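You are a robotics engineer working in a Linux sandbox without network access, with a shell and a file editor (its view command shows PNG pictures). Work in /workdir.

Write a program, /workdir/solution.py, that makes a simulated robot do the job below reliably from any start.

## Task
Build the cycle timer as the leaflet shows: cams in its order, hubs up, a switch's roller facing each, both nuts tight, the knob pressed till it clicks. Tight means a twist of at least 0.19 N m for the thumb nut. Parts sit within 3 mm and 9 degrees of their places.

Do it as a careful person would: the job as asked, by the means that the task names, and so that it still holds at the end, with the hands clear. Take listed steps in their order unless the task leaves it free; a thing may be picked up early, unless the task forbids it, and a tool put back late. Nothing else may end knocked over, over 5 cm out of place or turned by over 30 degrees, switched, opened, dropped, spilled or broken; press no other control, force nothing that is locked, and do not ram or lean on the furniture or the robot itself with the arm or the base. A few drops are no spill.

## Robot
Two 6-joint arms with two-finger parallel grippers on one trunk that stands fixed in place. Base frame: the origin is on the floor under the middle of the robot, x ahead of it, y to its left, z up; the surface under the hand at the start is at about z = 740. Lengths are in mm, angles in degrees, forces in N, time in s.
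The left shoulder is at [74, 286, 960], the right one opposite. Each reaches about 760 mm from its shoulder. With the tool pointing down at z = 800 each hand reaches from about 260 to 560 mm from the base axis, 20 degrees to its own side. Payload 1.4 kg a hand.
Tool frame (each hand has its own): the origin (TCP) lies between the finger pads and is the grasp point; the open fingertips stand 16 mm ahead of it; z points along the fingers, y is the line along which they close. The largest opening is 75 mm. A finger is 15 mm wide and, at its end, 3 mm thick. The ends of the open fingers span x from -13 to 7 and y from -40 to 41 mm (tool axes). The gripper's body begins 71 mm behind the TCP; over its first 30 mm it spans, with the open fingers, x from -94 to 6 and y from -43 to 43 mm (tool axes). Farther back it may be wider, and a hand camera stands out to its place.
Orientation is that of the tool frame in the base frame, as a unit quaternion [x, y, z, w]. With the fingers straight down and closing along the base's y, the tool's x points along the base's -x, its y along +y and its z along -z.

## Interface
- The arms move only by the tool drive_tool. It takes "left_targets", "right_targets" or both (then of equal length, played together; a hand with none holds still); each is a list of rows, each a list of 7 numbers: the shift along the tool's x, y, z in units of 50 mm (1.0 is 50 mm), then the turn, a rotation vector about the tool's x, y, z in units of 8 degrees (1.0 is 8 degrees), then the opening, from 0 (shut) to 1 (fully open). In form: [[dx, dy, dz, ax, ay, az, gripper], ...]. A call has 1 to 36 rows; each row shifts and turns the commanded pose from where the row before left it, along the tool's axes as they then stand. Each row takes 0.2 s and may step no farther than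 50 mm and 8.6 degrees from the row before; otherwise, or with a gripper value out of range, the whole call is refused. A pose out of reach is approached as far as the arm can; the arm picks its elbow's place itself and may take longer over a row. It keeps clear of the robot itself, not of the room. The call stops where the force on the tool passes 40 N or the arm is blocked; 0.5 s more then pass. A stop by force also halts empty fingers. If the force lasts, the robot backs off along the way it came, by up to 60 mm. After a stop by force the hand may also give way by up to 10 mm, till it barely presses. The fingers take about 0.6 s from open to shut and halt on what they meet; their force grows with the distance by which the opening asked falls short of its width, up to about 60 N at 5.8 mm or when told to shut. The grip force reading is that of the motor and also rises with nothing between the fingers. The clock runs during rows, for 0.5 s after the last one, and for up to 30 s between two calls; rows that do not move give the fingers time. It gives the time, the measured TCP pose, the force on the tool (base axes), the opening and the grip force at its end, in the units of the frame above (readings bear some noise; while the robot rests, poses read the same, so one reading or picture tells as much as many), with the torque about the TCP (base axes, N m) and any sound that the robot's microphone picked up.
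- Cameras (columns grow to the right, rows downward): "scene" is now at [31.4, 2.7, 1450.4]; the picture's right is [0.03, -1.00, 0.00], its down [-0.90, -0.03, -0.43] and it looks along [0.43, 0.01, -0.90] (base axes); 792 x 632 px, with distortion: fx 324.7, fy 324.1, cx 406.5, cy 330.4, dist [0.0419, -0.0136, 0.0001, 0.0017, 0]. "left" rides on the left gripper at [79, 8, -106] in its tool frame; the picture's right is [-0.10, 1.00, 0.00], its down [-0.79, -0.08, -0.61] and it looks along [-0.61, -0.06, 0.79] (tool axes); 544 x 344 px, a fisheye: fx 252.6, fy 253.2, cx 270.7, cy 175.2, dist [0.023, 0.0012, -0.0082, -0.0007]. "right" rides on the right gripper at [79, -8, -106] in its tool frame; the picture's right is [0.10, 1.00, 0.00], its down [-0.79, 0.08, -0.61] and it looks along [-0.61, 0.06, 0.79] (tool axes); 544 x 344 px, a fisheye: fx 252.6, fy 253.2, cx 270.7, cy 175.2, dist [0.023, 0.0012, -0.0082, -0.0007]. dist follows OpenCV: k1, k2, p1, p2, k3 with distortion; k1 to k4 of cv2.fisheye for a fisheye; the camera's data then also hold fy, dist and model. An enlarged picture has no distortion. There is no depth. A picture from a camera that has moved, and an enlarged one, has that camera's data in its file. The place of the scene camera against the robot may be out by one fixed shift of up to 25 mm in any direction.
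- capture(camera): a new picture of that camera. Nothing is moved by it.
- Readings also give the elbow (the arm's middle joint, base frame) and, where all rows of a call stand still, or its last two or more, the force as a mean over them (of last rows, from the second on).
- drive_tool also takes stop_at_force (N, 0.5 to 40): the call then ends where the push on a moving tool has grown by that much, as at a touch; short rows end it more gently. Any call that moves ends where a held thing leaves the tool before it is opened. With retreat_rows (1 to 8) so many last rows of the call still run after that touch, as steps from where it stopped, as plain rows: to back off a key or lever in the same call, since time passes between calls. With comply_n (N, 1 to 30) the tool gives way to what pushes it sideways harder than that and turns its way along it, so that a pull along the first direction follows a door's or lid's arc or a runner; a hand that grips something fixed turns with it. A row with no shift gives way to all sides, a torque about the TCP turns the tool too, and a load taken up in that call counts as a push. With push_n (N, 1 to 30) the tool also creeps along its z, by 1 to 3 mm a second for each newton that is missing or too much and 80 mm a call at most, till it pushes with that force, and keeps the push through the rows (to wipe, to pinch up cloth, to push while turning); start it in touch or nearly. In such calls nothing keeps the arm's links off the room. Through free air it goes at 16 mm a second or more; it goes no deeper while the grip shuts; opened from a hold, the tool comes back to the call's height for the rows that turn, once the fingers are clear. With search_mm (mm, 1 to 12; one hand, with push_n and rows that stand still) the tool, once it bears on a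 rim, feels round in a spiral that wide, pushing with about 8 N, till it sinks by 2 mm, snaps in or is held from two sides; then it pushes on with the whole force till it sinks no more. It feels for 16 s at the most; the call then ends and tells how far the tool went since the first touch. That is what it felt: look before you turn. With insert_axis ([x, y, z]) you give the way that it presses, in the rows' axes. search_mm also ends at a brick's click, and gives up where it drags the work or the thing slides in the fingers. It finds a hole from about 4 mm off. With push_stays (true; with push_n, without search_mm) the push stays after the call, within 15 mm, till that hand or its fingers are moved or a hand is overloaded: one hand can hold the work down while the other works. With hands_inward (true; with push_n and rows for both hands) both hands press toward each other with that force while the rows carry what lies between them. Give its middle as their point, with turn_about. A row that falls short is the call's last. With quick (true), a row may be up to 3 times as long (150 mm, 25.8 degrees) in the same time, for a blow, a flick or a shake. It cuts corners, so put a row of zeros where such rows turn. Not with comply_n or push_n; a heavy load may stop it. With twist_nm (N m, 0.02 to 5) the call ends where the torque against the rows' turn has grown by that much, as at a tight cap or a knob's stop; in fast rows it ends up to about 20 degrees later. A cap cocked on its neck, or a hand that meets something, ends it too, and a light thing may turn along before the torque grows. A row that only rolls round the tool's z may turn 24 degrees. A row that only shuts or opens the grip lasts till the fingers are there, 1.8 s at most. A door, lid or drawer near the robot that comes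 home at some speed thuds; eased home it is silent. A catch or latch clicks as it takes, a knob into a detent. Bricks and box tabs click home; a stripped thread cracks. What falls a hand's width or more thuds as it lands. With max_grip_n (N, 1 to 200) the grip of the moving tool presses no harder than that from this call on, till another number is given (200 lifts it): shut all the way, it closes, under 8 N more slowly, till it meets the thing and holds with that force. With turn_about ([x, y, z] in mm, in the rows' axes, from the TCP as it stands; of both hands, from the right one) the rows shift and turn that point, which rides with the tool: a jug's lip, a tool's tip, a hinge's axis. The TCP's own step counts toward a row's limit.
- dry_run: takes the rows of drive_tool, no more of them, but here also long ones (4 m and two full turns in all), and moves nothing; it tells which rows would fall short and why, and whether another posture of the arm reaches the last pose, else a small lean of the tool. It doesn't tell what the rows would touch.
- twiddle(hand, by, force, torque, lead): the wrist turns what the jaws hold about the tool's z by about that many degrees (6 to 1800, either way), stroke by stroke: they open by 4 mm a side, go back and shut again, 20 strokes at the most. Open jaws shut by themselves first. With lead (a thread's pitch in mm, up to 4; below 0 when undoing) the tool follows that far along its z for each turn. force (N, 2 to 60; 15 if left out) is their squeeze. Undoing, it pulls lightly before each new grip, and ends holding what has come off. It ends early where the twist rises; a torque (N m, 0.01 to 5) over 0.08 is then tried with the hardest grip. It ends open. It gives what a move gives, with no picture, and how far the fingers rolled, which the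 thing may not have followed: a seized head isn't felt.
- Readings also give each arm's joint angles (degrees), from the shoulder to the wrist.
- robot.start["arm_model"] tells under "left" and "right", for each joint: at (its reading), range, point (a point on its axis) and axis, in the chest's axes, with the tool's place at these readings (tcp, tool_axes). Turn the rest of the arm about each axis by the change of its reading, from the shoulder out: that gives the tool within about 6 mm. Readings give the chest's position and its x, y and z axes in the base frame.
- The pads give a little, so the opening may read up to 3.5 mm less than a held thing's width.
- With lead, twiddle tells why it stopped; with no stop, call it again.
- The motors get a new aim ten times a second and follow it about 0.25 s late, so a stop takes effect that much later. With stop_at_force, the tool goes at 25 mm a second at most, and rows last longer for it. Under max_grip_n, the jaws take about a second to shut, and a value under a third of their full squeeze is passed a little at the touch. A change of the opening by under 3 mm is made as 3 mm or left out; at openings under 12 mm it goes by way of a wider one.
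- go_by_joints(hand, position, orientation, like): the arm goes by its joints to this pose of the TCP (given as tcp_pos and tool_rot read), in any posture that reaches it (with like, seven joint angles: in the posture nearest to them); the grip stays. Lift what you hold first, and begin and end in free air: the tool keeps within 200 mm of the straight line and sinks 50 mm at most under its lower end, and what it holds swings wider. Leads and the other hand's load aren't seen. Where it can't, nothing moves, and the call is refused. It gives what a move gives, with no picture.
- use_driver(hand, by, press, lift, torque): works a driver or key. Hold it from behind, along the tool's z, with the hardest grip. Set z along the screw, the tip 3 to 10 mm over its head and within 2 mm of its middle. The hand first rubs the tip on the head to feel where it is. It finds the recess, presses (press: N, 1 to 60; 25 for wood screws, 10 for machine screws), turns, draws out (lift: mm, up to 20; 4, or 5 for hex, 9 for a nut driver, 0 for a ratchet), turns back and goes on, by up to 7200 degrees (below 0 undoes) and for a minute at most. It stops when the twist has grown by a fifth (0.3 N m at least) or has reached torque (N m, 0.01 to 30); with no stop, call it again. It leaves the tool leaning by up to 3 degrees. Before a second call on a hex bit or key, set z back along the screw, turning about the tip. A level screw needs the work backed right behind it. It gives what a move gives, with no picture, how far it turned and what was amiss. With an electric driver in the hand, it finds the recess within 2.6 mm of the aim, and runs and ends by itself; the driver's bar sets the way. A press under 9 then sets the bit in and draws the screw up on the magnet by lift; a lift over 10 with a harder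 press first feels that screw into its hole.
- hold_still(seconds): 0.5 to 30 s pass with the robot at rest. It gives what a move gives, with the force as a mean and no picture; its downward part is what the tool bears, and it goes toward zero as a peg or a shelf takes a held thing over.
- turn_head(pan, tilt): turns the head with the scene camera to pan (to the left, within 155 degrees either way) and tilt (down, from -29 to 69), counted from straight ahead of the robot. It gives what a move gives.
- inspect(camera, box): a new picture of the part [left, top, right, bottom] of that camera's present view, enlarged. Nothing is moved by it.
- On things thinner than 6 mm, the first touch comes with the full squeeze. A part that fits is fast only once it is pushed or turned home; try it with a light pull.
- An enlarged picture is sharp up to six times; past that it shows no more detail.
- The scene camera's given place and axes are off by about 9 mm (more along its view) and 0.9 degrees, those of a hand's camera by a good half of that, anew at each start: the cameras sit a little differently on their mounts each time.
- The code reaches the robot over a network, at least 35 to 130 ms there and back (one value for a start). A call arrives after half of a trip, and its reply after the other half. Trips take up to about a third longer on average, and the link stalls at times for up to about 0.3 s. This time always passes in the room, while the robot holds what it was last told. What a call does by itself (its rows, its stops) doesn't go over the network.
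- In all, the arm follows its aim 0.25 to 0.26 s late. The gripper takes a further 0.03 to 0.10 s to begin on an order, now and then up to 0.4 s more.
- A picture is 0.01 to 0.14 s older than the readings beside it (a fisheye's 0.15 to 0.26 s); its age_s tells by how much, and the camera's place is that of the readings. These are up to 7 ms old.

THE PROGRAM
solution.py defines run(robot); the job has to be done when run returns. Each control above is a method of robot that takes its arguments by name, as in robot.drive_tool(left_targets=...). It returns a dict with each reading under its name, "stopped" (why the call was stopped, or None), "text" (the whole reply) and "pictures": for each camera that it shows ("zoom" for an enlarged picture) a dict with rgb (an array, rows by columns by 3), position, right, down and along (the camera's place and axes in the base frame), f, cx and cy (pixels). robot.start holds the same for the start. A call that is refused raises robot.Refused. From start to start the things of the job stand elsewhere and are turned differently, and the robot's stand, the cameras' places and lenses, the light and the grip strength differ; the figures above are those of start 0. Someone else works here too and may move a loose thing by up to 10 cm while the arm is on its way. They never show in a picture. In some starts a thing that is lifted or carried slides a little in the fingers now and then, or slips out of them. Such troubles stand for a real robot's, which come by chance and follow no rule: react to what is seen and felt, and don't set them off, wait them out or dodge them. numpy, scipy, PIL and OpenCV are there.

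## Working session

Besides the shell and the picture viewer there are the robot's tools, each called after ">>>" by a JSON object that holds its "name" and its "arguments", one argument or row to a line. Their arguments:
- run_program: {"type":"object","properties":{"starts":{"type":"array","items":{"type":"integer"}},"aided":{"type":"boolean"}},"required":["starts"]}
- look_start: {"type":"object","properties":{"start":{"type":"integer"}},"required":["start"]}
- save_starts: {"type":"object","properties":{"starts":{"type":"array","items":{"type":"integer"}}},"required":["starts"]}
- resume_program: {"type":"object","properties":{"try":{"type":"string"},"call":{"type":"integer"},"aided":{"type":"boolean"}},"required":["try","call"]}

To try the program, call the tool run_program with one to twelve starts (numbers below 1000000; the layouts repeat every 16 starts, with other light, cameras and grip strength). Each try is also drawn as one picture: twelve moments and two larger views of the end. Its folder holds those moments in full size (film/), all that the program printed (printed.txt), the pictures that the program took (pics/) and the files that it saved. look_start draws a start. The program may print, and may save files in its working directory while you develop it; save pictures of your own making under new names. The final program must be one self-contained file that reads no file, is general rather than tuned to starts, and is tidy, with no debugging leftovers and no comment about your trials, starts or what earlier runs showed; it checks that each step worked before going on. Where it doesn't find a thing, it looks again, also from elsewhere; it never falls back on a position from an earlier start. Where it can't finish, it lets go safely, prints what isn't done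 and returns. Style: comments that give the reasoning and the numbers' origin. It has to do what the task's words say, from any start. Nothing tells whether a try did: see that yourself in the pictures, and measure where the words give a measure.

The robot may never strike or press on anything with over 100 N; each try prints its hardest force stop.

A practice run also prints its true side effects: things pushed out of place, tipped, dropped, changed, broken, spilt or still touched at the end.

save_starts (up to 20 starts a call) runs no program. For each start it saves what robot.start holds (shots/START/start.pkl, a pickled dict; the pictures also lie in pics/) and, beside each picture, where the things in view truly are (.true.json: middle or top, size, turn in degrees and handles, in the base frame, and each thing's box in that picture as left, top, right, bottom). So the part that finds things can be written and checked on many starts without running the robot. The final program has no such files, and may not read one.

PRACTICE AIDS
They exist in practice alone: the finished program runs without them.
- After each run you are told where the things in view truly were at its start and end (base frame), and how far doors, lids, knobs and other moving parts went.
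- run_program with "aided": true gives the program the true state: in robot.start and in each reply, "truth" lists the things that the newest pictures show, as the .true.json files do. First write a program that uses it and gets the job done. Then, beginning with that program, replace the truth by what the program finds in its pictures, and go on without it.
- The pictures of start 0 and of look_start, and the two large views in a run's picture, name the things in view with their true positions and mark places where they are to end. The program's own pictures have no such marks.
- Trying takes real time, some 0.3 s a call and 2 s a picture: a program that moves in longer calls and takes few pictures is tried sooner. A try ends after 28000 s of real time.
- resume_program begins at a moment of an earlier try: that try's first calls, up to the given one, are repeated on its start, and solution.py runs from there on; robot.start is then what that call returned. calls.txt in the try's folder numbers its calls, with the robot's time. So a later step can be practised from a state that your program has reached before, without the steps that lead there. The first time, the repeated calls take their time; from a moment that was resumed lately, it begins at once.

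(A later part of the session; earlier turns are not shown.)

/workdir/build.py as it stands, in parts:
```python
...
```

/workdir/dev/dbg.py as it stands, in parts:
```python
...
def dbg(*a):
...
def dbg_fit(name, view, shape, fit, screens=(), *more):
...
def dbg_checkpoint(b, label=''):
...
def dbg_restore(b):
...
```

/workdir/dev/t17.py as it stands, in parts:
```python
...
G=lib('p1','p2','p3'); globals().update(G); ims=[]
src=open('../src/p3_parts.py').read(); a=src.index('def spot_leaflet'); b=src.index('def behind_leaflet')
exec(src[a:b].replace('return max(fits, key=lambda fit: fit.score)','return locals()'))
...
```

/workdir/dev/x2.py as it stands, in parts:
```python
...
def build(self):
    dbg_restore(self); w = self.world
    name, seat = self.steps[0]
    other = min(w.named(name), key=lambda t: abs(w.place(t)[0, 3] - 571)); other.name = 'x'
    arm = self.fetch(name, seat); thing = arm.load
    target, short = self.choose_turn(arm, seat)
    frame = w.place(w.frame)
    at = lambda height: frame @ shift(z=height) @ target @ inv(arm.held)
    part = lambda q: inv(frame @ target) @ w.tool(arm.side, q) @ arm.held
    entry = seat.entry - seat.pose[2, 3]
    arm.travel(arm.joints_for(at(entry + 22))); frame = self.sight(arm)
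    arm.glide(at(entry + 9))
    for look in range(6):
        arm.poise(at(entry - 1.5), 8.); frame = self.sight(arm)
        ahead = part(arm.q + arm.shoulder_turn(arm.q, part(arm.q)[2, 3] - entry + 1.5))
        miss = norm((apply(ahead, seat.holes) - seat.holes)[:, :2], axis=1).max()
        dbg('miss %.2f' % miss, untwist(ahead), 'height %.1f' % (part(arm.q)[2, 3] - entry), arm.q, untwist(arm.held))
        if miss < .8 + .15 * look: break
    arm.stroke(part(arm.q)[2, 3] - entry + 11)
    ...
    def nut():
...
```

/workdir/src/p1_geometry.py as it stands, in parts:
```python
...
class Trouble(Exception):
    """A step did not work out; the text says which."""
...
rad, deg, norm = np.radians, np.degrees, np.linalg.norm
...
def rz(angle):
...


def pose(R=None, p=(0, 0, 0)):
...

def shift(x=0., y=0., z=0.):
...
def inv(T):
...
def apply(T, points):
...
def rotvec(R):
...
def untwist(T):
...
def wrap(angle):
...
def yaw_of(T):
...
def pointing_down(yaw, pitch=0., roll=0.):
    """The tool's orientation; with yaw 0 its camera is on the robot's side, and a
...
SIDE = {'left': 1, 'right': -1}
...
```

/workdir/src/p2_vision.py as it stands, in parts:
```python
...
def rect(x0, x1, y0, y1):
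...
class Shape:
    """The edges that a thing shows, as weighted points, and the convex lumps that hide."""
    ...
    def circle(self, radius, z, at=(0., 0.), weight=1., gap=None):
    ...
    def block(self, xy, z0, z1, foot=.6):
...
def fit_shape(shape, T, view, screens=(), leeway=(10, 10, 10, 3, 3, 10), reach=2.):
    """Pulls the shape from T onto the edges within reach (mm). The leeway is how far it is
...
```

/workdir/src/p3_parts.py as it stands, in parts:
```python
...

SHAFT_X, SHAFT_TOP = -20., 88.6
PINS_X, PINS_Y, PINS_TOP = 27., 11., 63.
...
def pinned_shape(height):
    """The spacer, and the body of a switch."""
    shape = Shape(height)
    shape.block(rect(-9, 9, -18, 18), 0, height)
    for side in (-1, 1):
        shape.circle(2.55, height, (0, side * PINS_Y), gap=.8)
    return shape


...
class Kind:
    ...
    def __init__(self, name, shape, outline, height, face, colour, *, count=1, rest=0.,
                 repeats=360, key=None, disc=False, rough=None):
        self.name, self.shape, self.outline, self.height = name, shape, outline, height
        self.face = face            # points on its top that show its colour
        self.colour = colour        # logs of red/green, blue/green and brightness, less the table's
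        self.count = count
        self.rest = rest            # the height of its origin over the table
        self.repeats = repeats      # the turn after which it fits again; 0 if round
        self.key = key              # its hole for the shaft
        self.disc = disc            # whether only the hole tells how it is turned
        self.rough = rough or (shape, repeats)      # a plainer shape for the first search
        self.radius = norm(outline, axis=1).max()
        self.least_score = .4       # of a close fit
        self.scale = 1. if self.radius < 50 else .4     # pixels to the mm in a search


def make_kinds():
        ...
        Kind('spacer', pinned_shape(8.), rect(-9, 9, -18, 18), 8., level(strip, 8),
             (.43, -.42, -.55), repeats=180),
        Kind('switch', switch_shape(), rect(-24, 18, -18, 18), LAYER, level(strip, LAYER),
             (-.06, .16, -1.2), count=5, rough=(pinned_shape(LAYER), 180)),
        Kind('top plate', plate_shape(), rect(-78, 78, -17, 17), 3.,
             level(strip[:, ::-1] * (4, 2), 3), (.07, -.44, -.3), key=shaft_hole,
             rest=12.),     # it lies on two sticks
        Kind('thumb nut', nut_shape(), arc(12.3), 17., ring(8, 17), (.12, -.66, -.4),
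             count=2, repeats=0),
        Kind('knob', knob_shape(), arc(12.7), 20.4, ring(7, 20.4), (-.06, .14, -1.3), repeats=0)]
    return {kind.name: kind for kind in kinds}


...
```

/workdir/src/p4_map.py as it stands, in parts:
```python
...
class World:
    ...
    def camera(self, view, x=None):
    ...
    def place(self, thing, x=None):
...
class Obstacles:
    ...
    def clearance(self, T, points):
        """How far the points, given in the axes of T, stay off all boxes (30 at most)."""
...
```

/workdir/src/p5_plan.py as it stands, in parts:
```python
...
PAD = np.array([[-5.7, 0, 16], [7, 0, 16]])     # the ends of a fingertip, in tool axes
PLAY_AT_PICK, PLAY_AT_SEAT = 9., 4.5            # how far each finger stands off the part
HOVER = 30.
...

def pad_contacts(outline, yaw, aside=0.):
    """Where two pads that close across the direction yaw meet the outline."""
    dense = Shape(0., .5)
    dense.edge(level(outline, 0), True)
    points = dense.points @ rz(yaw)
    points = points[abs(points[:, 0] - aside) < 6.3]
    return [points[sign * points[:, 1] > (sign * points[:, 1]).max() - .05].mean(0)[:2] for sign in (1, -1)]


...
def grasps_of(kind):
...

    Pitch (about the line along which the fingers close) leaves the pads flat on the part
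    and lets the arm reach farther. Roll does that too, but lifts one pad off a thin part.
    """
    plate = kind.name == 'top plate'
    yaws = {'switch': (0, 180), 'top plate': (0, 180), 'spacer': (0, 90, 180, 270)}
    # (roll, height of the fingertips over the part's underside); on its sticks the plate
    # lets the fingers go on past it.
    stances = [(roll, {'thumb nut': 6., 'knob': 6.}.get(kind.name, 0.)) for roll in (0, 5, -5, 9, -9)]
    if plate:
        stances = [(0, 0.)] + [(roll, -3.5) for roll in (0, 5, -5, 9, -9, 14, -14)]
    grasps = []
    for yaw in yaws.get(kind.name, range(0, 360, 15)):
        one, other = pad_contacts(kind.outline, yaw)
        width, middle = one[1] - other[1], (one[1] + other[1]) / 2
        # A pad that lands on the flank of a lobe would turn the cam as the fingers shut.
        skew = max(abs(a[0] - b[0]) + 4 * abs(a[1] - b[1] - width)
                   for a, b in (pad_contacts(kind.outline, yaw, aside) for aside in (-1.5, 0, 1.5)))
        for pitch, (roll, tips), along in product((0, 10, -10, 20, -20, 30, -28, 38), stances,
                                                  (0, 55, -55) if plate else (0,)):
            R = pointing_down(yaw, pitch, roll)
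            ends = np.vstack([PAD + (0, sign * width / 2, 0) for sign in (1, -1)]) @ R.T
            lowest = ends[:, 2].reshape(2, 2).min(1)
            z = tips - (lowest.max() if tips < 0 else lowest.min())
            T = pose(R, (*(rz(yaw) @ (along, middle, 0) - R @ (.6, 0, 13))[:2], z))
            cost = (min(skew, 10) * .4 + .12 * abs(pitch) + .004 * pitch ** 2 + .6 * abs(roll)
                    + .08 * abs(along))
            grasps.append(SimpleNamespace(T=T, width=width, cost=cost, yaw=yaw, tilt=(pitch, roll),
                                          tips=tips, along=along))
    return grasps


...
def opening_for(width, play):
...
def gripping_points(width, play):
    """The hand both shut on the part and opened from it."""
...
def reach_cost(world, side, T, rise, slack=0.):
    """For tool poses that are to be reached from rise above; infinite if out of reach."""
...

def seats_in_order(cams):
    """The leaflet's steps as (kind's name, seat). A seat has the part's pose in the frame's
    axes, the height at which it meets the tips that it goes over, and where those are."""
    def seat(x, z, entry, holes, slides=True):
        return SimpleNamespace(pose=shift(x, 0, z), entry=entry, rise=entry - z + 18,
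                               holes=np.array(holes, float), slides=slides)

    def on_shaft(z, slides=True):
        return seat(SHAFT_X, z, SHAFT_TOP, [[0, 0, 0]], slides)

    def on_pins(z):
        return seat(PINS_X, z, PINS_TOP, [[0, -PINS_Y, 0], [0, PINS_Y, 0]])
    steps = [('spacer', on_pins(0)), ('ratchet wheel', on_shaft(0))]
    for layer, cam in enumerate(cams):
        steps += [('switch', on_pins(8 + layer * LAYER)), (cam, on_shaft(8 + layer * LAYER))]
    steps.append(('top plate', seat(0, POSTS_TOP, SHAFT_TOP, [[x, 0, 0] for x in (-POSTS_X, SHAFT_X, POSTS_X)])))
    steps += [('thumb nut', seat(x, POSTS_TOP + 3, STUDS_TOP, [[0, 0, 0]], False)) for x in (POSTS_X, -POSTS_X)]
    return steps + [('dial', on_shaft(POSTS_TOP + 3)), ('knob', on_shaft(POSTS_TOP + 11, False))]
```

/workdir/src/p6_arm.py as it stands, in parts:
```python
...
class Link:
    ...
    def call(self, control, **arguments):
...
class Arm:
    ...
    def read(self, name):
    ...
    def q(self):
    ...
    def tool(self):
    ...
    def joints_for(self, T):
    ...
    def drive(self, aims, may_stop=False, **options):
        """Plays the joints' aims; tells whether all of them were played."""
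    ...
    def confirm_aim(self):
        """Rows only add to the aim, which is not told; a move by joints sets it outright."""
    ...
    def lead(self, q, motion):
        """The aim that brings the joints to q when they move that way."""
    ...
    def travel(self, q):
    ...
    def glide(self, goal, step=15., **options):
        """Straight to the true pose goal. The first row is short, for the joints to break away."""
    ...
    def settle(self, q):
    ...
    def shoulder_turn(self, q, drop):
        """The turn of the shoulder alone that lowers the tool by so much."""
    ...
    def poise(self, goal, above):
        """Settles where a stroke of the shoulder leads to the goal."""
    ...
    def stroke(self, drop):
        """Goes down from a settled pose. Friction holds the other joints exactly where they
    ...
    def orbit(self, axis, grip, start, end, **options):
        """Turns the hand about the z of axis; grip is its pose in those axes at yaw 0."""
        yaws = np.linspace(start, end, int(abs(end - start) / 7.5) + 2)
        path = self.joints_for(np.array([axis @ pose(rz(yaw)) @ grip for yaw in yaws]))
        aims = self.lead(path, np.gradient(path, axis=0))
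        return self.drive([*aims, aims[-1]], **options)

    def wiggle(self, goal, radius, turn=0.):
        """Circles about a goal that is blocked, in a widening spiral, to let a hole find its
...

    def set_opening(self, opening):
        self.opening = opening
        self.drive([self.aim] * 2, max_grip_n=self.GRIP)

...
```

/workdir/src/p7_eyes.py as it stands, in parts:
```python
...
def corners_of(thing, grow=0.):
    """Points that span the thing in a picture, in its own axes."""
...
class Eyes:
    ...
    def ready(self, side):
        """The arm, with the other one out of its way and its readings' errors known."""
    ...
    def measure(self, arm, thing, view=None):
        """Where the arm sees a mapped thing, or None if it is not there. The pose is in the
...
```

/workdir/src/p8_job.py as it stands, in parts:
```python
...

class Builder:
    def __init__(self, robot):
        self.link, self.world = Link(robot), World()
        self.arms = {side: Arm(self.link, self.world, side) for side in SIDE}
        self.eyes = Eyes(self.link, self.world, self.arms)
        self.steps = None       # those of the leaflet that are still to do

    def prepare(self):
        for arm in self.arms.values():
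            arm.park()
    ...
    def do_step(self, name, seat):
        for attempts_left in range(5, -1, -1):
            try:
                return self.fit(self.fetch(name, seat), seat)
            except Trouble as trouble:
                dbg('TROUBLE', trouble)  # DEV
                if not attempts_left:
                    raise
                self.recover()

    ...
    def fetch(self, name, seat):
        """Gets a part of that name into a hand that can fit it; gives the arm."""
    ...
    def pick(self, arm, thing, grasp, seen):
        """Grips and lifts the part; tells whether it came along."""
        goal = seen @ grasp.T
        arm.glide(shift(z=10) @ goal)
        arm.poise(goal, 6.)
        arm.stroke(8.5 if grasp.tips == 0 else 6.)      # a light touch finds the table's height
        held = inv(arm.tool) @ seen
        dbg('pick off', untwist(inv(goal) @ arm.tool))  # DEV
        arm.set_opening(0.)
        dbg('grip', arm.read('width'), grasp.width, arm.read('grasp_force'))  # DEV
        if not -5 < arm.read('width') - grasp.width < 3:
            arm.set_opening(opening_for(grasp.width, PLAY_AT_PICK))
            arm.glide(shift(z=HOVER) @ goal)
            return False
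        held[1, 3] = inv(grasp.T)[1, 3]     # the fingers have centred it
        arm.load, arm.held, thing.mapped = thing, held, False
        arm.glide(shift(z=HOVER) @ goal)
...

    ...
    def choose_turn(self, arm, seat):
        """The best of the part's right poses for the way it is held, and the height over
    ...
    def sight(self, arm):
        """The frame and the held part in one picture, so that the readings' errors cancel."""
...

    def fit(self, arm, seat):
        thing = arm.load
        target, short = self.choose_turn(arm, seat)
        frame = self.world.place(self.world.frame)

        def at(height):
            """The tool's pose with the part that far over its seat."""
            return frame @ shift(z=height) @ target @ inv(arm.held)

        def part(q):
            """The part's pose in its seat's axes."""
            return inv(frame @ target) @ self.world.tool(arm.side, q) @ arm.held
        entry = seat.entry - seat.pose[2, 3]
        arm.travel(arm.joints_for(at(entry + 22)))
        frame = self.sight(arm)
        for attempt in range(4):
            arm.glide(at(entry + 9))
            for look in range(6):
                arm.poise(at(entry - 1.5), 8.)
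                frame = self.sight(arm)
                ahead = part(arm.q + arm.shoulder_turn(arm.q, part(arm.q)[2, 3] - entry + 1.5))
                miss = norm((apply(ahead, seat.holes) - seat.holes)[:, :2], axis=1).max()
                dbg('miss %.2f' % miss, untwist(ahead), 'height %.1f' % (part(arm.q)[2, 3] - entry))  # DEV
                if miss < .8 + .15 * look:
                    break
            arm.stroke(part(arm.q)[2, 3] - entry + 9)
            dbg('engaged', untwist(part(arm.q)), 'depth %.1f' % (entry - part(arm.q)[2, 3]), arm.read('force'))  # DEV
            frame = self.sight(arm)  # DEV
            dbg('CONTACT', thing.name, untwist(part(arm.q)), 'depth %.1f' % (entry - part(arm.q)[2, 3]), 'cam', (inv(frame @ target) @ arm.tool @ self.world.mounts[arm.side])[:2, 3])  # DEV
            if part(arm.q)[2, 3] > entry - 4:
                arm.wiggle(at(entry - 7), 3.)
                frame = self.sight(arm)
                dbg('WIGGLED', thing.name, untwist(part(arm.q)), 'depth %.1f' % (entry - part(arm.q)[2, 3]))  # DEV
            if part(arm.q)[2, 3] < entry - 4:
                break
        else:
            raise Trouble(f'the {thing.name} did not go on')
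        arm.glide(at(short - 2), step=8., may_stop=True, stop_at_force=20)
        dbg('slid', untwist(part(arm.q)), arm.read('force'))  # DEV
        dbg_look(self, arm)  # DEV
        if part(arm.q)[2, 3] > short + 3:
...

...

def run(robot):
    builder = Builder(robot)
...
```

View /workdir/pics/a.png

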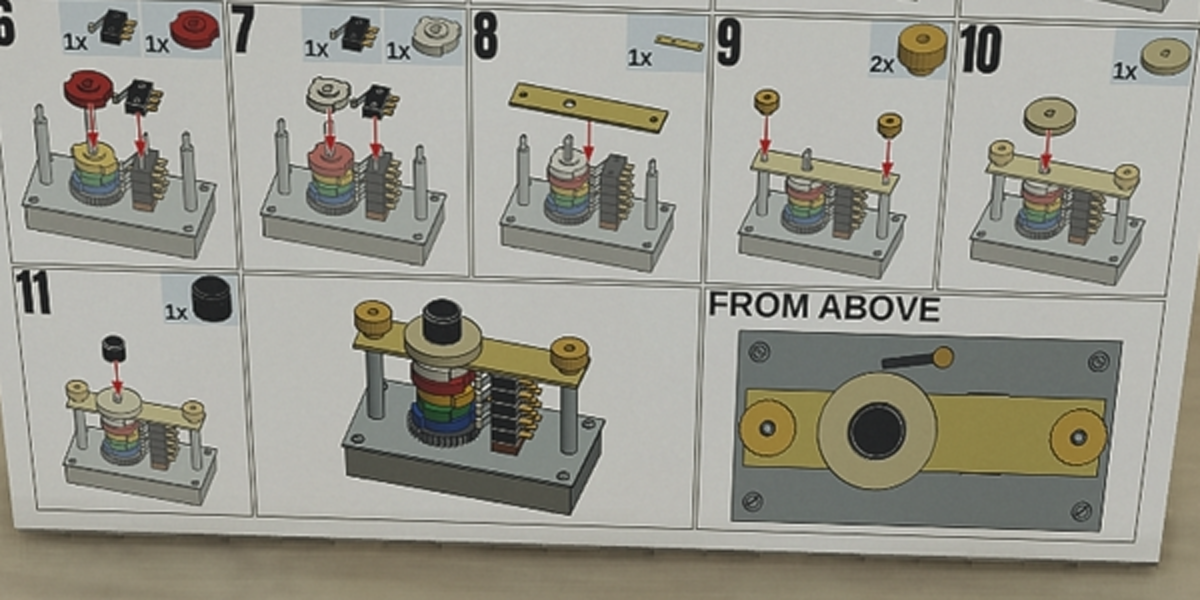

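```bash
cd /workdir; python3 - <<'E'
p='src/p3_parts.py'; s=open(p).read()
s=s.replace("SHAFT_X, SHAFT_TOP = -20., 88.6","SHAFT_X, SHAFT_TOP = -20.2, 88.6")
s=s.replace("18.55","18.65").replace("22.05","22.15")
s=s.replace("""    \"\"\"The spacer, and the body of a switch.\"\"\"
    shape = Shape(height)
    shape.block(rect(-9, 9, -18, 18), 0, height)
    for side in (-1, 1):
        shape.circle(2.55, height, (0, side * PINS_Y), gap=.8)""","""    \"\"\"The spacer, and the body of a switch: 18 by 36, but their edges are rounded off.\"\"\"
    shape = Shape(height)
    shape.block(rect(-8.9, 8.9, -17.9, 17.9), 0, height)
    for side in (-1, 1):
        shape.circle(2.55, height, (0, side * PINS_Y), gap=.8)""")
s=s.replace("""repeats=360, key=None, disc=False, rough=None):""","""repeats=360, key=None, disc=False, rough=None, waist=3.):""")
s=s.replace("""        self.radius = norm(outline""","""        self.waist = waist          # the height at which the pads hold it
        self.radius = norm(outline""")
s=s.replace("count=2, repeats=0),","count=2, repeats=0, waist=12.),").replace("(-.06, .14, -1.3), repeats=0)]","(-.06, .14, -1.3),\n             repeats=0, waist=10.)]")
open(p,'w').write(s)

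p='src/p5_plan.py'; s=open(p).read()
s=s.replace("""def pad_contacts(""","""def pad_middle(height):
    \"\"\"The middle of the pads, that far behind the fingertips; their back edge slants.\"\"\"
    return np.array([.6 - .4 * (height - 3), 0, 16 - height])


def pad_contacts(""")
s=s.replace("""    stances = [(roll, {'thumb nut': 6., 'knob': 6.}.get(kind.name, 0.)) for roll in (0, 5, -5, 9, -9)]
""","""    stances = [(roll, 0.) for roll in (0, 5, -5, 9, -9)]
""")
s=s.replace("- R @ (.6, 0, 13))[:2], z))","- R @ pad_middle(kind.waist))[:2], z))")
s=s.replace("""def seats_in_order(""","""def plan_turning(world, nut):
    \"\"\"How to turn a nut that sits on its stud: (arm, the tool's pose in the nut's axes at
    yaw 0, the yaws at which a stroke begins and ends). Clockwise from above tightens.

    Pitched by some 12 degrees, the wrist stands right over the nut, so that a stroke is the
    wrist's work alone; more pitch reaches farther.
    \"\"\"
    obstacles, axis, options = world.obstacles(without=nut), world.place(nut), []
    points, yaws = gripping_points(2 * nut.kind.radius, PLAY_AT_NUT), np.arange(0, 720, 5.)
    for side, pitch in product(SIDE, (12, 20, 28, 4)):
        R = pointing_down(0, pitch)
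        grip = pose(R, (0, 0, nut.kind.waist) - R @ pad_middle(8.))
        tools = np.array([axis @ pose(rz(yaw)) @ grip for yaw in yaws[:72]])
        free = np.isfinite(reach_cost(world, side, tools, 15.))
        for i in np.flatnonzero(free):
            free[i] = obstacles.clearance(tools[i], points[points[:, 2] < 5]) > 4
        ends = np.flatnonzero(~np.tile(free, 2))        # twice round, for runs that pass yaw 0
        k = np.argmax(np.diff(ends))
        first, last = yaws[ends[k + 1] - 1], yaws[ends[k] + 1]
        options.append((first - last - 2 * abs(pitch - 12), side, grip, first, last))
    _, side, grip, first, last = max(options, key=lambda option: option[0])
    if first - last < 30:
        raise Trouble('a thumb nut is out of reach for turning')
    return side, grip, first, last


def seats_in_order(""")
s=s.replace("PLAY_AT_PICK, PLAY_AT_SEAT = 9., 4.5            # how far each finger stands off the part","PLAY_AT_PICK, PLAY_AT_SEAT, PLAY_AT_NUT = 9., 4.5, 7.   # how far each finger stands off the part")
open(p,'w').write(s)

p='src/p6_arm.py'; s=open(p).read()
s=s.replace("""    def set_opening(self, opening):
        self.opening = opening
        self.drive([self.aim] * 2, max_grip_n=self.GRIP)""","""    def set_opening(self, opening, force=GRIP):
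        self.opening = opening
        self.drive([self.aim] * 2, max_grip_n=force)""")
s=s.replace("""        yaws = np.linspace(start, end, int(abs(end - start) / 7.5) + 2)
        path = self.joints_for(np.array([axis @ pose(rz(yaw)) @ grip for yaw in yaws]))
        aims = self.lead(path, np.gradient(path, axis=0))
        return self.drive([*aims, aims[-1]], **options)
""","""        yaws = np.linspace(start, end, int(abs(end - start) / 7.5) + 2)
        path = self.joints_for(np.array([axis @ pose(rz(yaw)) @ grip for yaw in yaws]))
        aims = self.lead(path, np.gradient(path, axis=0))
        return self.drive([*aims, aims[-1]], **options)
""")
open(p,'w').write(s)

p='src/p8_job.py'; s=open(p).read()
a=s.index("    def fit(self, arm, seat):"); b=s.index("def run(robot):")
s=s[:a]+'''    def fit(self, arm, seat):
        """Puts the held part over its shaft, pins or stud and lets it go there."""
        thing = arm.load
        target, short = self.choose_turn(arm, seat)
        frame = self.world.place(self.world.frame)

        def at(height):
            """The tool's pose with the part that far over its seat."""
            return frame @ shift(z=height) @ target @ inv(arm.held)

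        def part(q):
            """The part's pose in its seat's axes."""
            return inv(frame @ target) @ self.world.tool(arm.side, q) @ arm.held

        def depth():
            return entry - part(arm.q)[2, 3]
        entry = seat.entry - seat.pose[2, 3]
        arm.travel(arm.joints_for(at(entry + 22)))
        frame = self.sight(arm)
        for attempt in range(4):
            arm.glide(at(entry + 9))
            for look in range(6):
                arm.poise(at(entry - 1.5), 8.)
                frame = self.sight(arm)
                ahead = part(arm.q + arm.shoulder_turn(arm.q, 1.5 - depth()))
                miss = norm((apply(ahead, seat.holes) - seat.holes)[:, :2], axis=1).max()
                dbg('miss %.2f' % miss, untwist(ahead), 'height %.1f' % -depth())  # DEV
                if miss < .8 + .15 * look:
                    break
            arm.stroke(11 - depth())
            frame = self.sight(arm)
            dbg('CONTACT', thing.name, untwist(part(arm.q)), 'depth %.1f' % depth(), 'cam', (inv(frame @ target) @ arm.tool @ self.world.mounts[arm.side])[:2, 3])  # DEV
            if depth() < 3.5:
                arm.wiggle(at(entry - 6), 3.5 + .5 * attempt)
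                frame = self.sight(arm)
                dbg('WIGGLED', thing.name, untwist(part(arm.q)), 'depth %.1f' % depth())  # DEV
            if depth() > 3.5:
                break
        else:
            raise Trouble(f'the {thing.name} did not go on')
        if seat.slides:
            arm.glide(at(short - 2), step=8., may_stop=True, stop_at_force=20)
            dbg('slid', untwist(part(arm.q)), 'short', short, arm.read('force'))  # DEV
            if part(arm.q)[2, 3] > short + 8:
                raise Trouble(f'the {thing.name} stuck on its way down')
        arm.load, thing.seat = None, target
        arm.set_opening(opening_for(arm.read('width'), PLAY_AT_SEAT))
        arm.glide(at(entry + 22))
        return thing

    def height_of(self, arm, thing, seat):
        """How far over its seat a part is seen, and the frame as seen with it."""
        world, frame = self.world, self.world.frame
        view = arm.look(apply(world.place(frame), corners_of(frame, 5)))
        seen = self.eyes.measure(arm, frame, view)
        if seen is None:
            raise Trouble('the frame is not where it was')
        home = inv(world.camera(view)) @ seen @ thing.seat @ shift(z=seat.pose[2, 3] - thing.seat[2, 3])
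        screens = self.eyes.screens(view, thing)
        fits = [fit_shape(thing.kind.shape, home @ shift(z=z), view, screens, (.5, .5, 3, 1.5, 1.5, 4), 2.)
                for z in np.arange(0, 12, 3.)]
        fit = max(fits, key=lambda fit: fit.score)
        height = (inv(home) @ fit.T)[2, 3]
        dbg_fit('seat ' + thing.name, view, thing.kind.shape, fit, screens, untwist(inv(home) @ fit.T), [round(f.score, 2) for f in fits])  # DEV
        if fit.score < thing.kind.least_score:
            raise Trouble(f'the {thing.name} is not seen on its seat')
        thing.seat[2, 3] = seat.pose[2, 3] + height
        return height, seen

    # The nuts.

    def screw_down(self, nut, seat):
        """Runs a nut down its stud, stroke by stroke, and tightens it."""
        side, grip, first, last = plan_turning(self.world, nut)
        dbg('turning', side, first, last, rotvec(grip))  # DEV
        arm, wide = self.eyes.ready(side), opening_for(2 * nut.kind.radius, PLAY_AT_NUT)
        arm.opening, axis = wide, self.world.place(nut)
        arm.travel(arm.joints_for(shift(z=15) @ axis @ pose(rz(first)) @ grip))
        height, frame = self.height_of(arm, nut, seat)
        arm.glide(frame @ nut.seat @ pose(rz(first)) @ grip, step=8.)
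        # The thread's pitch is 1 mm; two turns are allowed for it to catch.
        for _ in range(int(360 * (height + 3) / (first - last)) + 3):
            axis = frame @ nut.seat
            self.grip_nut(arm, nut, arm.GRIP)
            free = arm.orbit(axis @ shift(z=-1), grip, first, last, may_stop=True, twist_nm=.1)
            yaw = (first + last) / 2
            yaw += wrap(yaw_of(inv(axis) @ arm.tool @ inv(grip)) - yaw)
            dbg('turned', free, first - yaw, untwist(inv(axis @ pose(rz(yaw)) @ grip) @ arm.tool), arm.read('ft_torque'))  # DEV
            arm.set_opening(wide)
            arm.confirm_aim()
            arm.orbit(axis, grip, yaw, first)
            height, frame = self.height_of(arm, nut, seat)
            if height < 1. and (not free or height < 0) and self.wring(arm, nut, frame @ nut.seat, grip, first):
                return
        raise Trouble('a thumb nut did not come tight')

    def grip_nut(self, arm, nut, force):
        arm.set_opening(0., force)
        if not -5 < arm.read('width') - 2 * nut.kind.radius < 3:
            raise Trouble('the fingers missed a thumb nut')

    def wring(self, arm, nut, axis, grip, first):
        """Turns on in small steps with the hardest grip; tells whether the nut came tight."""
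        arm.settle(arm.joints_for(axis @ pose(rz(first)) @ grip))
        self.grip_nut(arm, nut, 200.)
        yaw, torque = first, 0.
        while torque < TIGHT and first - yaw < 28:
            step = 2. if torque < TIGHT / 2 else .8
            arm.orbit(axis, grip, yaw, yaw - step)
            yaw, torque = yaw - step, arm.read('ft_torque')[2]
            dbg('wring', first - yaw, arm.read('ft_torque'), arm.read('force'), arm.read('grasp_force'), 'J6', arm.q[5], arm.aim[5] - arm.q[5], untwist(inv(axis @ pose(rz(yaw)) @ grip) @ arm.tool)[:3])  # DEV
        arm.set_opening(opening_for(2 * nut.kind.radius, PLAY_AT_NUT))
        arm.orbit(axis, grip, yaw, first)
        return torque >= TIGHT


'''+s[b:]
s=s.replace("""class Builder:
""","""# The twist at which a nut counts as tight, as it is read: the 0.19 N m asked for, up to
# 0.08 of the wrist's own friction, and a margin.
TIGHT = .35


class Builder:
""")
s=s.replace("""                return self.fit(self.fetch(name, seat), seat)
""","""                arm = self.fetch(name, seat)
                thing = self.fit(arm, seat)
                self.height_of(arm, thing, seat)
                if name == 'thumb nut':
                    self.screw_down(thing, seat)
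                return
""")
s=s.replace("""        arm.stroke(8.5 if grasp.tips == 0 else 6.)      # a light touch finds the table's height""","""        arm.stroke(13. if grasp.tips == 0 else 6.5)     # a light touch finds the table's height""")
open(p,'w').write(s)
E
cat > dev/x3.py <<'E'
def tell(b, arm):
    for t in b.link.call('capture', camera=arm.side).get('truth') or []:
        if any(k in t['name'] for k in ('nut', 'frame', 'knob', 'dial')): dbg('   truth', [v for k, v in t.items() if k not in ('box', 'size')])
def build(self):
    global TIGHT
    dbg_restore(self); w = self.world
    for k in range(3):
        dbg_checkpoint(self); TIGHT = (.35, .7, 0)[k]
        if k == 1:
            wring = self.wring; self.wring = lambda *a: wring(*a) or True
        self.do_step(*self.steps[0]); self.steps.pop(0); tell(self, self.arms['left'])
    dbg_checkpoint(self)
Builder.build = build
E
python3 build.py resume=015_start1/ck13.pkl extra=x3.py
```

```text
resume at call 465
2183 lines
```

>>> {"name": "resume_program", "arguments": {
  "try": "015_start1",
  "call": 465,
  "aided": true
}}

```text
start 1: the program ran to its end; ended at 1181 s after 251 calls; force stops 1, the hardest at 48 N; side effects: timer plate is still touched; timer nut is still touched; picture: runs/018_start1/film.png
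truly, at the start (base frame, mm): timer frame middle [456.0, 196.0, 799.0], turned -179.0 degrees; ratchet wheel middle [299.0, 306.0, 744.0], turned -43.0 degrees; switch spacer middle [302.0, 186.0, 744.0], turned -39.0 degrees; blue cam middle [530.0, 443.0, 745.0], turned -15.0 degrees; micro switch middle [465.0, -183.0, 745.0], turned -3.0 degrees; green cam middle [507.0, 31.0, 745.0], turned -60.0 degrees; micro switch middle [315.0, -242.0, 745.0], turned -28.0 degrees; yellow cam middle [429.0, 405.0, 745.0], turned -96.0 degrees; micro switch middle [322.0, -143.0, 745.0], turned 10.0 degrees; red cam middle [384.0, 308.0, 745.0], turned 65.0 degrees; micro switch middle [381.0, -77.0, 745.0], turned 134.0 degrees; white cam middle [539.0, 322.0, 745.0], turned 51.0 degrees; micro switch middle [401.0, 25.0, 745.0], turned -44.0 degrees; top plate middle [588.0, -55.0, 753.0], turned -82.0 degrees; cycle dial middle [363.0, 473.0, 744.0], turned -91.0 degrees; thumb nut middle [606.0, 77.0, 748.0], turned -70.0 degrees
truly, at the end (base frame, mm): timer frame middle [407.0, 212.0, 799.0], turned 173.0 degrees; ratchet wheel middle [426.0, 209.0, 774.0], turned 173.0 degrees; switch spacer middle [380.0, 215.0, 774.0], turned -7.0 degrees; blue cam middle [426.0, 209.0, 783.0], turned 172.0 degrees; micro switch middle [382.0, 215.0, 816.0], turned 173.0 degrees; green cam middle [427.0, 209.0, 794.0], turned 172.0 degrees; micro switch middle [383.0, 215.0, 827.0], turned 173.0 degrees; yellow cam middle [427.0, 209.0, 805.0], turned 172.0 degrees; micro switch middle [383.0, 215.0, 794.0], turned 173.0 degrees; red cam middle [427.0, 209.0, 816.0], turned 172.0 degrees; micro switch middle [383.0, 215.0, 783.0], turned 173.0 degrees; white cam middle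 [427.0, 211.0, 827.0], turned 172.0 degrees; micro switch middle [382.0, 215.0, 805.0], turned 173.0 degrees; top plate middle [407.0, 212.0, 836.0], turned 172.0 degrees; cycle dial middle [363.0, 473.0, 744.0], turned -91.0 degrees; thumb nut middle [337.0, 218.0, 866.0], turned 73.0 degrees
Not done: the left arm was stopped: stopped in row 6 (left hand): the force on the tool passed its limit at 48 N (the readings are from after the stop); the commanded pose is now the measured one
steps left 4 sim 1181 real 3222 cpu 29
```

```bash
cd /workdir; grep -v -E "learn|route|fit measure|fit load|settle" runs/018_start1/dbg.txt | cut -c1-190 | head -75
```

```text
 465    0.0 ==== STEP 13 thumb nut  real 0 cpu 1
 465    0.0 plan thumb nut left cost 7.2 225 (-10, 0) [571.3  125.31] None
 470  788.5 stroke 1.43 [ 0.09  0.78  0.33 -0.3  -0.08  0.01] aim 1.06 [-3.0, 1.0, 2.8]
 470  788.5 pick off [ 0.59  1.2  -0.72 -0.37 -0.07 -0.06]
 471  790.3 grip 23.90 24.53 27.00
 473  791.7 turn cost 1.77 short 1.00
 478  798.4 miss 1.12 [-0.78 -0.81  9.22  0.2  -0.03 -0.02] height 5.6
 480  801.3 miss 1.35 [-1.34  0.09  9.22 -0.02  0.15 -0.05] height 6.5
 482  804.3 miss 2.09 [-1.6  -1.34  9.22 -0.01  0.46 -0.46] height 8.0
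 484  807.2 miss 1.69 [ 1.24 -1.15  9.22 -0.22 -0.26 -0.15] height 6.0
 486  810.2 miss 1.08 [0.05 1.08 9.22 0.08 0.29 0.35] height 6.0
 487  812.1 stroke 3.01 [-0.07  2.14 -0.02 -0.27 -0.03  0.08] aim 1.29 [-2.3, 0.6, 3.1]
 488  812.1 CONTACT thumb nut [ 0.02 -0.35  5.    1.22 -0.45  0.24] depth 5.7 cam [53.68 34.44]
 491  815.0 fit seat thumb nut score 0.92 n 209 [-0.15 -0.12  5.37  0.27 -0.44 -0.  ] [np.float64(0.15), np.float64(0.92), np.float64(0.92), np.float64(0.92)]
 491  815.0 turning left 420.00 195.00 [  0. 168.   0.]
 493  821.5 fit seat thumb nut score 0.88 n 223 [ 0.08 -0.15  6.14 -0.01  0.2  -0.08] [np.float64(0.17), np.float64(0.88), np.float64(0.88), np.float64(0.88)]
 496  827.1 STOPPED drive_tool stopped in row 5 (left hand): the torque grew by the amount asked; the commanded pose is now the measured one | time: 827.1 left_tcp_pos: [389.9, 193.1, 859.5]
 496  827.1 turned False 20.03 [ 0.33 -0.53  0.7   0.32 -0.08 -0.07] [-0.02, 0.11, -0.01]
 500  830.7 fit seat thumb nut score 0.85 n 227 [ 0.08 -0.13  6.19 -0.13  0.26 -0.  ] [np.float64(0.18), np.float64(0.19), np.float64(0.85), np.float64(0.85)]
 502  835.3 STOPPED drive_tool stopped in row 5 (left hand): the torque grew by the amount asked; the commanded pose is now the measured one | time: 835.3 left_tcp_pos: [390.1, 193.7, 863.5]
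 502  835.3 turned False 20.65 [-2.51 -0.6  -2.05  0.62 -0.36 -0.13] [0.06, 0.17, -0.06]
 506  839.4 fit seat thumb nut score 0.86 n 227 [ 0.11 -0.09  6.08 -0.05  0.27  0.04] [np.float64(0.18), np.float64(0.85), np.float64(0.86), np.float64(0.85)]
 508  842.6 STOPPED drive_tool stopped in row 3 (left hand): the torque grew by the amount asked; the commanded pose is now the measured one | time: 842.6 left_tcp_pos: [390.4, 194.6, 862.9]
 508  842.6 turned False 3.14 [-3.46 -0.84 -1.55  0.31 -0.32 -0.07] [0.05, 0.09, -0.03]
 512  845.8 fit seat thumb nut score 0.85 n 227 [ 0.19 -0.04  6.02 -0.11  0.32 -0.03] [np.float64(0.19), np.float64(0.85), np.float64(0.85), np.float64(0.85)]
 514  849.8 STOPPED drive_tool stopped in row 5 (left hand): the torque grew by the amount asked; the commanded pose is now the measured one | time: 849.8 left_tcp_pos: [390.1, 193.7, 863.4]
 514  849.8 turned False 16.57 [-3.51 -0.07 -2.18  0.36 -0.46 -0.08] [0.02, 0.12, -0.04]
 518  853.4 fit seat thumb nut score 0.86 n 227 [ 0.1  -0.14  6.05 -0.09  0.22 -0.05] [np.float64(0.2), np.float64(0.86), np.float64(0.86), np.float64(0.86)]
 520  856.9 STOPPED drive_tool stopped in row 3 (left hand): the torque grew by the amount asked; the commanded pose is now the measured one | time: 856.9 left_tcp_pos: [390.4, 193.4, 862.2]
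 520  856.9 turned False 4.38 [-2.02 -0.63 -0.95  0.44  0.1  -0.09] [0.03, 0.11, -0.02]
 524  860.1 fit seat thumb nut score 0.84 n 227 [ 0.06 -0.13  6.   -0.07  0.29 -0.02] [np.float64(0.17), np.float64(0.84), np.float64(0.84), np.float64(0.84)]
 526  863.4 STOPPED drive_tool stopped in row 4 (left hand): the torque grew by the amount asked; the commanded pose is now the measured one | time: 863.4 left_tcp_pos: [390.3, 193.8, 863.3]
 526  863.4 turned False 7.82 [-2.63 -0.65 -2.1   0.77 -0.28 -0.16] [0.05, 0.14, -0.03]
 530  866.6 fit seat thumb nut score 0.86 n 227 [ 0.14 -0.1   6.01 -0.11  0.31 -0.02] [np.float64(0.18), np.float64(0.86), np.float64(0.86), np.float64(0.86)]
 532  870.0 STOPPED drive_tool stopped in row 3 (left hand): the torque grew by the amount asked; the commanded pose is now the measured one | time: 870.0 left_tcp_pos: [390.6, 194.5, 863.5]
 532  870.0 turned False 2.53 [-3.49 -0.91 -2.31  0.44 -0.24 -0.09] [0.03, 0.17, -0.03]
 536  873.2 fit seat thumb nut score 0.85 n 227 [ 0.09 -0.15  6.01  0.01  0.23 -0.02] [np.float64(0.17), np.float64(0.85), np.float64(0.85), np.float64(0.85)]
 538  876.7 STOPPED drive_tool stopped in row 3 (left hand): the torque grew by the amount asked; the commanded pose is now the measured one | time: 876.7 left_tcp_pos: [390.4, 194.2, 863.3]
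 538  876.7 turned False 6.12 [-3.33 -0.63 -2.08  0.65 -0.4  -0.14] [0.04, 0.15, -0.05]
 542  879.9 fit seat thumb nut score 0.84 n 227 [ 0.08 -0.14  6.04  0.03  0.32 -0.  ] [np.float64(0.17), np.float64(0.83), np.float64(0.84), np.float64(0.84)]
 544  883.7 STOPPED drive_tool stopped in row 4 (left hand): the torque grew by the amount asked; the commanded pose is now the measured one | time: 883.7 left_tcp_pos: [390.1, 193.7, 863.1]
 544  883.7 turned False 12.43 [-3.19 -0.6  -2.15  0.72 -0.35 -0.15] [0.08, 0.16, -0.02]
 548  887.1 fit seat thumb nut score 0.85 n 228 [ 0.08 -0.13  6.   -0.11  0.21  0.02] [np.float64(0.17), np.float64(0.85), np.float64(0.85), np.float64(0.85)]
 550  890.2 STOPPED drive_tool stopped in row 3 (left hand): the torque grew by the amount asked; the commanded pose is now the measured one | time: 890.2 left_tcp_pos: [390.1, 193.4, 863.2]
 550  890.2 turned False 1.44 [-1.93 -0.31 -2.21  0.39 -0.06 -0.08] [0.04, 0.1, -0.02]
 554  893.4 fit seat thumb nut score 0.86 n 228 [ 0.1  -0.08  5.88 -0.12  0.22  0.06] [np.float64(0.17), np.float64(0.86), np.float64(0.86), np.float64(0.86)]
 556  903.6 turned True 224.70 [-0.03 -0.54 -1.85 -0.    0.24  0.  ] [-0.02, -0.05, 0.06]
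 559  911.8 fit seat thumb nut score 0.85 n 229 [ 0.1  -0.1   5.3   0.01  0.26  0.01] [np.float64(0.17), np.float64(0.84), np.float64(0.85), np.float64(0.15)]
 561  923.4 turned True 224.45 [ 1.86 -0.33 -1.25 -0.03  0.67  0.01] [-0.03, 0.06, 0.05]
 564  931.6 fit seat thumb nut score 0.84 n 228 [ 0.08 -0.11  4.67 -0.06  0.27  0.  ] [np.float64(0.17), np.float64(0.84), np.float64(0.84), np.float64(0.14)]
 566  935.0 STOPPED drive_tool stopped in row 4 (left hand): the torque grew by the amount asked; the commanded pose is now the measured one | time: 935.0 left_tcp_pos: [390.0, 191.7, 861.0]
 566  935.0 turned False 9.58 [ 0.68 -0.33 -1.94  0.61 -0.14 -0.13] [0.07, 0.12, 0.01]
 570  938.4 fit seat thumb nut score 0.85 n 228 [ 0.08 -0.13  4.57 -0.    0.28 -0.1 ] [np.float64(0.18), np.float64(0.85), np.float64(0.85), np.float64(0.15)]
 572  942.6 STOPPED drive_tool stopped in row 4 (left hand): the torque grew by the amount asked; the commanded pose is now the measured one | time: 942.6 left_tcp_pos: [390.0, 193.2, 862.4]
 572  942.6 turned False 8.51 [-0.8  -0.19 -2.98  0.63 -0.25 -0.13] [0.0, 0.21, -0.06]
 576  946.1 fit seat thumb nut score 0.84 n 228 [ 0.07 -0.11  4.57 -0.03  0.27  0.01] [np.float64(0.18), np.float64(0.84), np.float64(0.84), np.float64(0.14)]
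 578  949.4 STOPPED drive_tool stopped in row 3 (left hand): the torque grew by the amount asked; the commanded pose is now the measured one | time: 949.4 left_tcp_pos: [390.2, 193.0, 862.4]
 578  949.4 turned False 6.02 [-1.16 -0.28 -2.98  0.47 -0.25 -0.1 ] [0.04, 0.12, -0.03]
 582  952.7 fit seat thumb nut score 0.84 n 228 [ 0.07 -0.12  4.6  -0.02  0.23 -0.08] [np.float64(0.18), np.float64(0.84), np.float64(0.84), np.float64(0.15)]
 584  956.0 STOPPED drive_tool stopped in row 3 (left hand): the torque grew by the amount asked; the commanded pose is now the measured one | time: 956.0 left_tcp_pos: [390.4, 194.1, 861.1]
 584  956.0 turned False 2.32 [-1.99 -0.46 -1.31  0.49 -0.39 -0.1 ] [0.06, 0.11, -0.04]
 588  959.2 fit seat thumb nut score 0.83 n 228 [ 0.07 -0.13  4.63 -0.1   0.3   0.  ] [np.float64(0.18), np.float64(0.83), np.float64(0.83), np.float64(0.16)]
 590  972.4 turned True 224.52 [ 1.27 -0.57 -2.27 -0.15  0.13  0.03] [-0.06, -0.04, 0.07]
 593  980.6 fit seat thumb nut score 0.83 n 228 [ 0.09 -0.05  3.94  0.04  0.25 -0.08] [np.float64(0.19), np.float64(0.83), np.float64(0.83), np.float64(0.15)]
 593  980.6 TROUBLE a thumb nut did not come tight
 595  983.6 plan thumb nut left cost 21.3 345 (30, 0) [610.2   77.79] None
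 600  993.9 stroke 1.31 [-0.13  0.39  0.55 -0.55  0.05 -0.03] aim 1.37 [-2.4, 0.8, 2.3]
 600  993.9 pick off [ 0.39  0.89  0.08 -0.22 -0.19 -0.04]
 601  995.7 grip 23.90 24.53 26.10
 603  997.3 turn cost 5.73 short 1.00
 608 1004.2 miss 1.06 [ 0.49  0.94  9.01  0.39 -0.1   0.03] height 10.5
 610 1007.3 miss 0.60 [ 0.29  0.52  9.01  0.32 -0.08  0.37] height 10.6
 611 1009.2 stroke 3.79 [ 0.07  0.84 -0.82  0.68  0.03  0.57] aim 3.73 [-4.3, 0.7, 14.0]
 612 1009.2 CONTACT thumb nut [ 3.39 -3.52 21.01 -0.11  0.09 -0.17] depth -10.3 cam [-106.16   40.23]
 614 1015.5 WIGGLED thumb nut [ 4.1  -3.75 20.73  0.16  0.34 -0.58] depth -10.0
```

```bash
cd /workdir; grep -E "TROUBLE|STOPPED|plan |CONTACT|WIGG" runs/018_start1/dbg.txt | cut -c1-170 | head -50
```

```text
 465    0.0 plan thumb nut left cost 7.2 225 (-10, 0) [571.3  125.31] None
 488  812.1 CONTACT thumb nut [ 0.02 -0.35  5.    1.22 -0.45  0.24] depth 5.7 cam [53.68 34.44]
 496  827.1 STOPPED drive_tool stopped in row 5 (left hand): the torque grew by the amount asked; the commanded pose is now the measured one | time: 827.1 left_tcp_pos: [
 502  835.3 STOPPED drive_tool stopped in row 5 (left hand): the torque grew by the amount asked; the commanded pose is now the measured one | time: 835.3 left_tcp_pos: [
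 508  842.6 STOPPED drive_tool stopped in row 3 (left hand): the torque grew by the amount asked; the commanded pose is now the measured one | time: 842.6 left_tcp_pos: [
 514  849.8 STOPPED drive_tool stopped in row 5 (left hand): the torque grew by the amount asked; the commanded pose is now the measured one | time: 849.8 left_tcp_pos: [
 520  856.9 STOPPED drive_tool stopped in row 3 (left hand): the torque grew by the amount asked; the commanded pose is now the measured one | time: 856.9 left_tcp_pos: [
 526  863.4 STOPPED drive_tool stopped in row 4 (left hand): the torque grew by the amount asked; the commanded pose is now the measured one | time: 863.4 left_tcp_pos: [
 532  870.0 STOPPED drive_tool stopped in row 3 (left hand): the torque grew by the amount asked; the commanded pose is now the measured one | time: 870.0 left_tcp_pos: [
 538  876.7 STOPPED drive_tool stopped in row 3 (left hand): the torque grew by the amount asked; the commanded pose is now the measured one | time: 876.7 left_tcp_pos: [
 544  883.7 STOPPED drive_tool stopped in row 4 (left hand): the torque grew by the amount asked; the commanded pose is now the measured one | time: 883.7 left_tcp_pos: [
 550  890.2 STOPPED drive_tool stopped in row 3 (left hand): the torque grew by the amount asked; the commanded pose is now the measured one | time: 890.2 left_tcp_pos: [
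 566  935.0 STOPPED drive_tool stopped in row 4 (left hand): the torque grew by the amount asked; the commanded pose is now the measured one | time: 935.0 left_tcp_pos: [
 572  942.6 STOPPED drive_tool stopped in row 4 (left hand): the torque grew by the amount asked; the commanded pose is now the measured one | time: 942.6 left_tcp_pos: [
 578  949.4 STOPPED drive_tool stopped in row 3 (left hand): the torque grew by the amount asked; the commanded pose is now the measured one | time: 949.4 left_tcp_pos: [
 584  956.0 STOPPED drive_tool stopped in row 3 (left hand): the torque grew by the amount asked; the commanded pose is now the measured one | time: 956.0 left_tcp_pos: [
 593  980.6 TROUBLE a thumb nut did not come tight
 595  983.6 plan thumb nut left cost 21.3 345 (30, 0) [610.2   77.79] None
 612 1009.2 CONTACT thumb nut [ 3.39 -3.52 21.01 -0.11  0.09 -0.17] depth -10.3 cam [-106.16   40.23]
 614 1015.5 WIGGLED thumb nut [ 4.1  -3.75 20.73  0.16  0.34 -0.58] depth -10.0
 629 1037.0 CONTACT thumb nut [ 9.2  -8.57 21.21 -1.04 -0.9  -0.05] depth -10.5 cam [-103.74   36.16]
 631 1043.2 TROUBLE the thumb nut is not seen in the fingers
 637 1054.5 plan thumb nut left cost 7.0 270 (0, 0) [308.02 188.83] None
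 662 1095.3 CONTACT thumb nut [ 0.24  1.5  20.5   0.42 -0.12 -0.11] depth -9.8 cam [14.85 76.45]
 664 1101.4 WIGGLED thumb nut [ 0.4   1.6  20.51  0.64 -0.24 -0.13] depth -9.8
 679 1122.2 CONTACT thumb nut [ 0.14  0.43 17.12  1.01 -0.46 -0.  ] depth -6.4 cam [15.56 74.75]
 681 1128.3 WIGGLED thumb nut [ 0.27  2.12 20.49  0.39  0.31  0.09] depth -9.8
 696 1149.3 CONTACT thumb nut [-0.47 -2.74 14.23 -2.11 -0.02  0.02] depth -3.5 cam [17.05 75.39]
 698 1155.5 WIGGLED thumb nut [-0.29 -0.94 17.97 -2.31  0.18 -0.07] depth -7.3
 713 1176.1 TROUBLE the thumb nut is not seen in the fingers
 716 1181.0 STOPPED drive_tool stopped in row 6 (left hand): the force on the tool passed its limit at 48 N (the readings are from after the stop); the commanded pose is 
```

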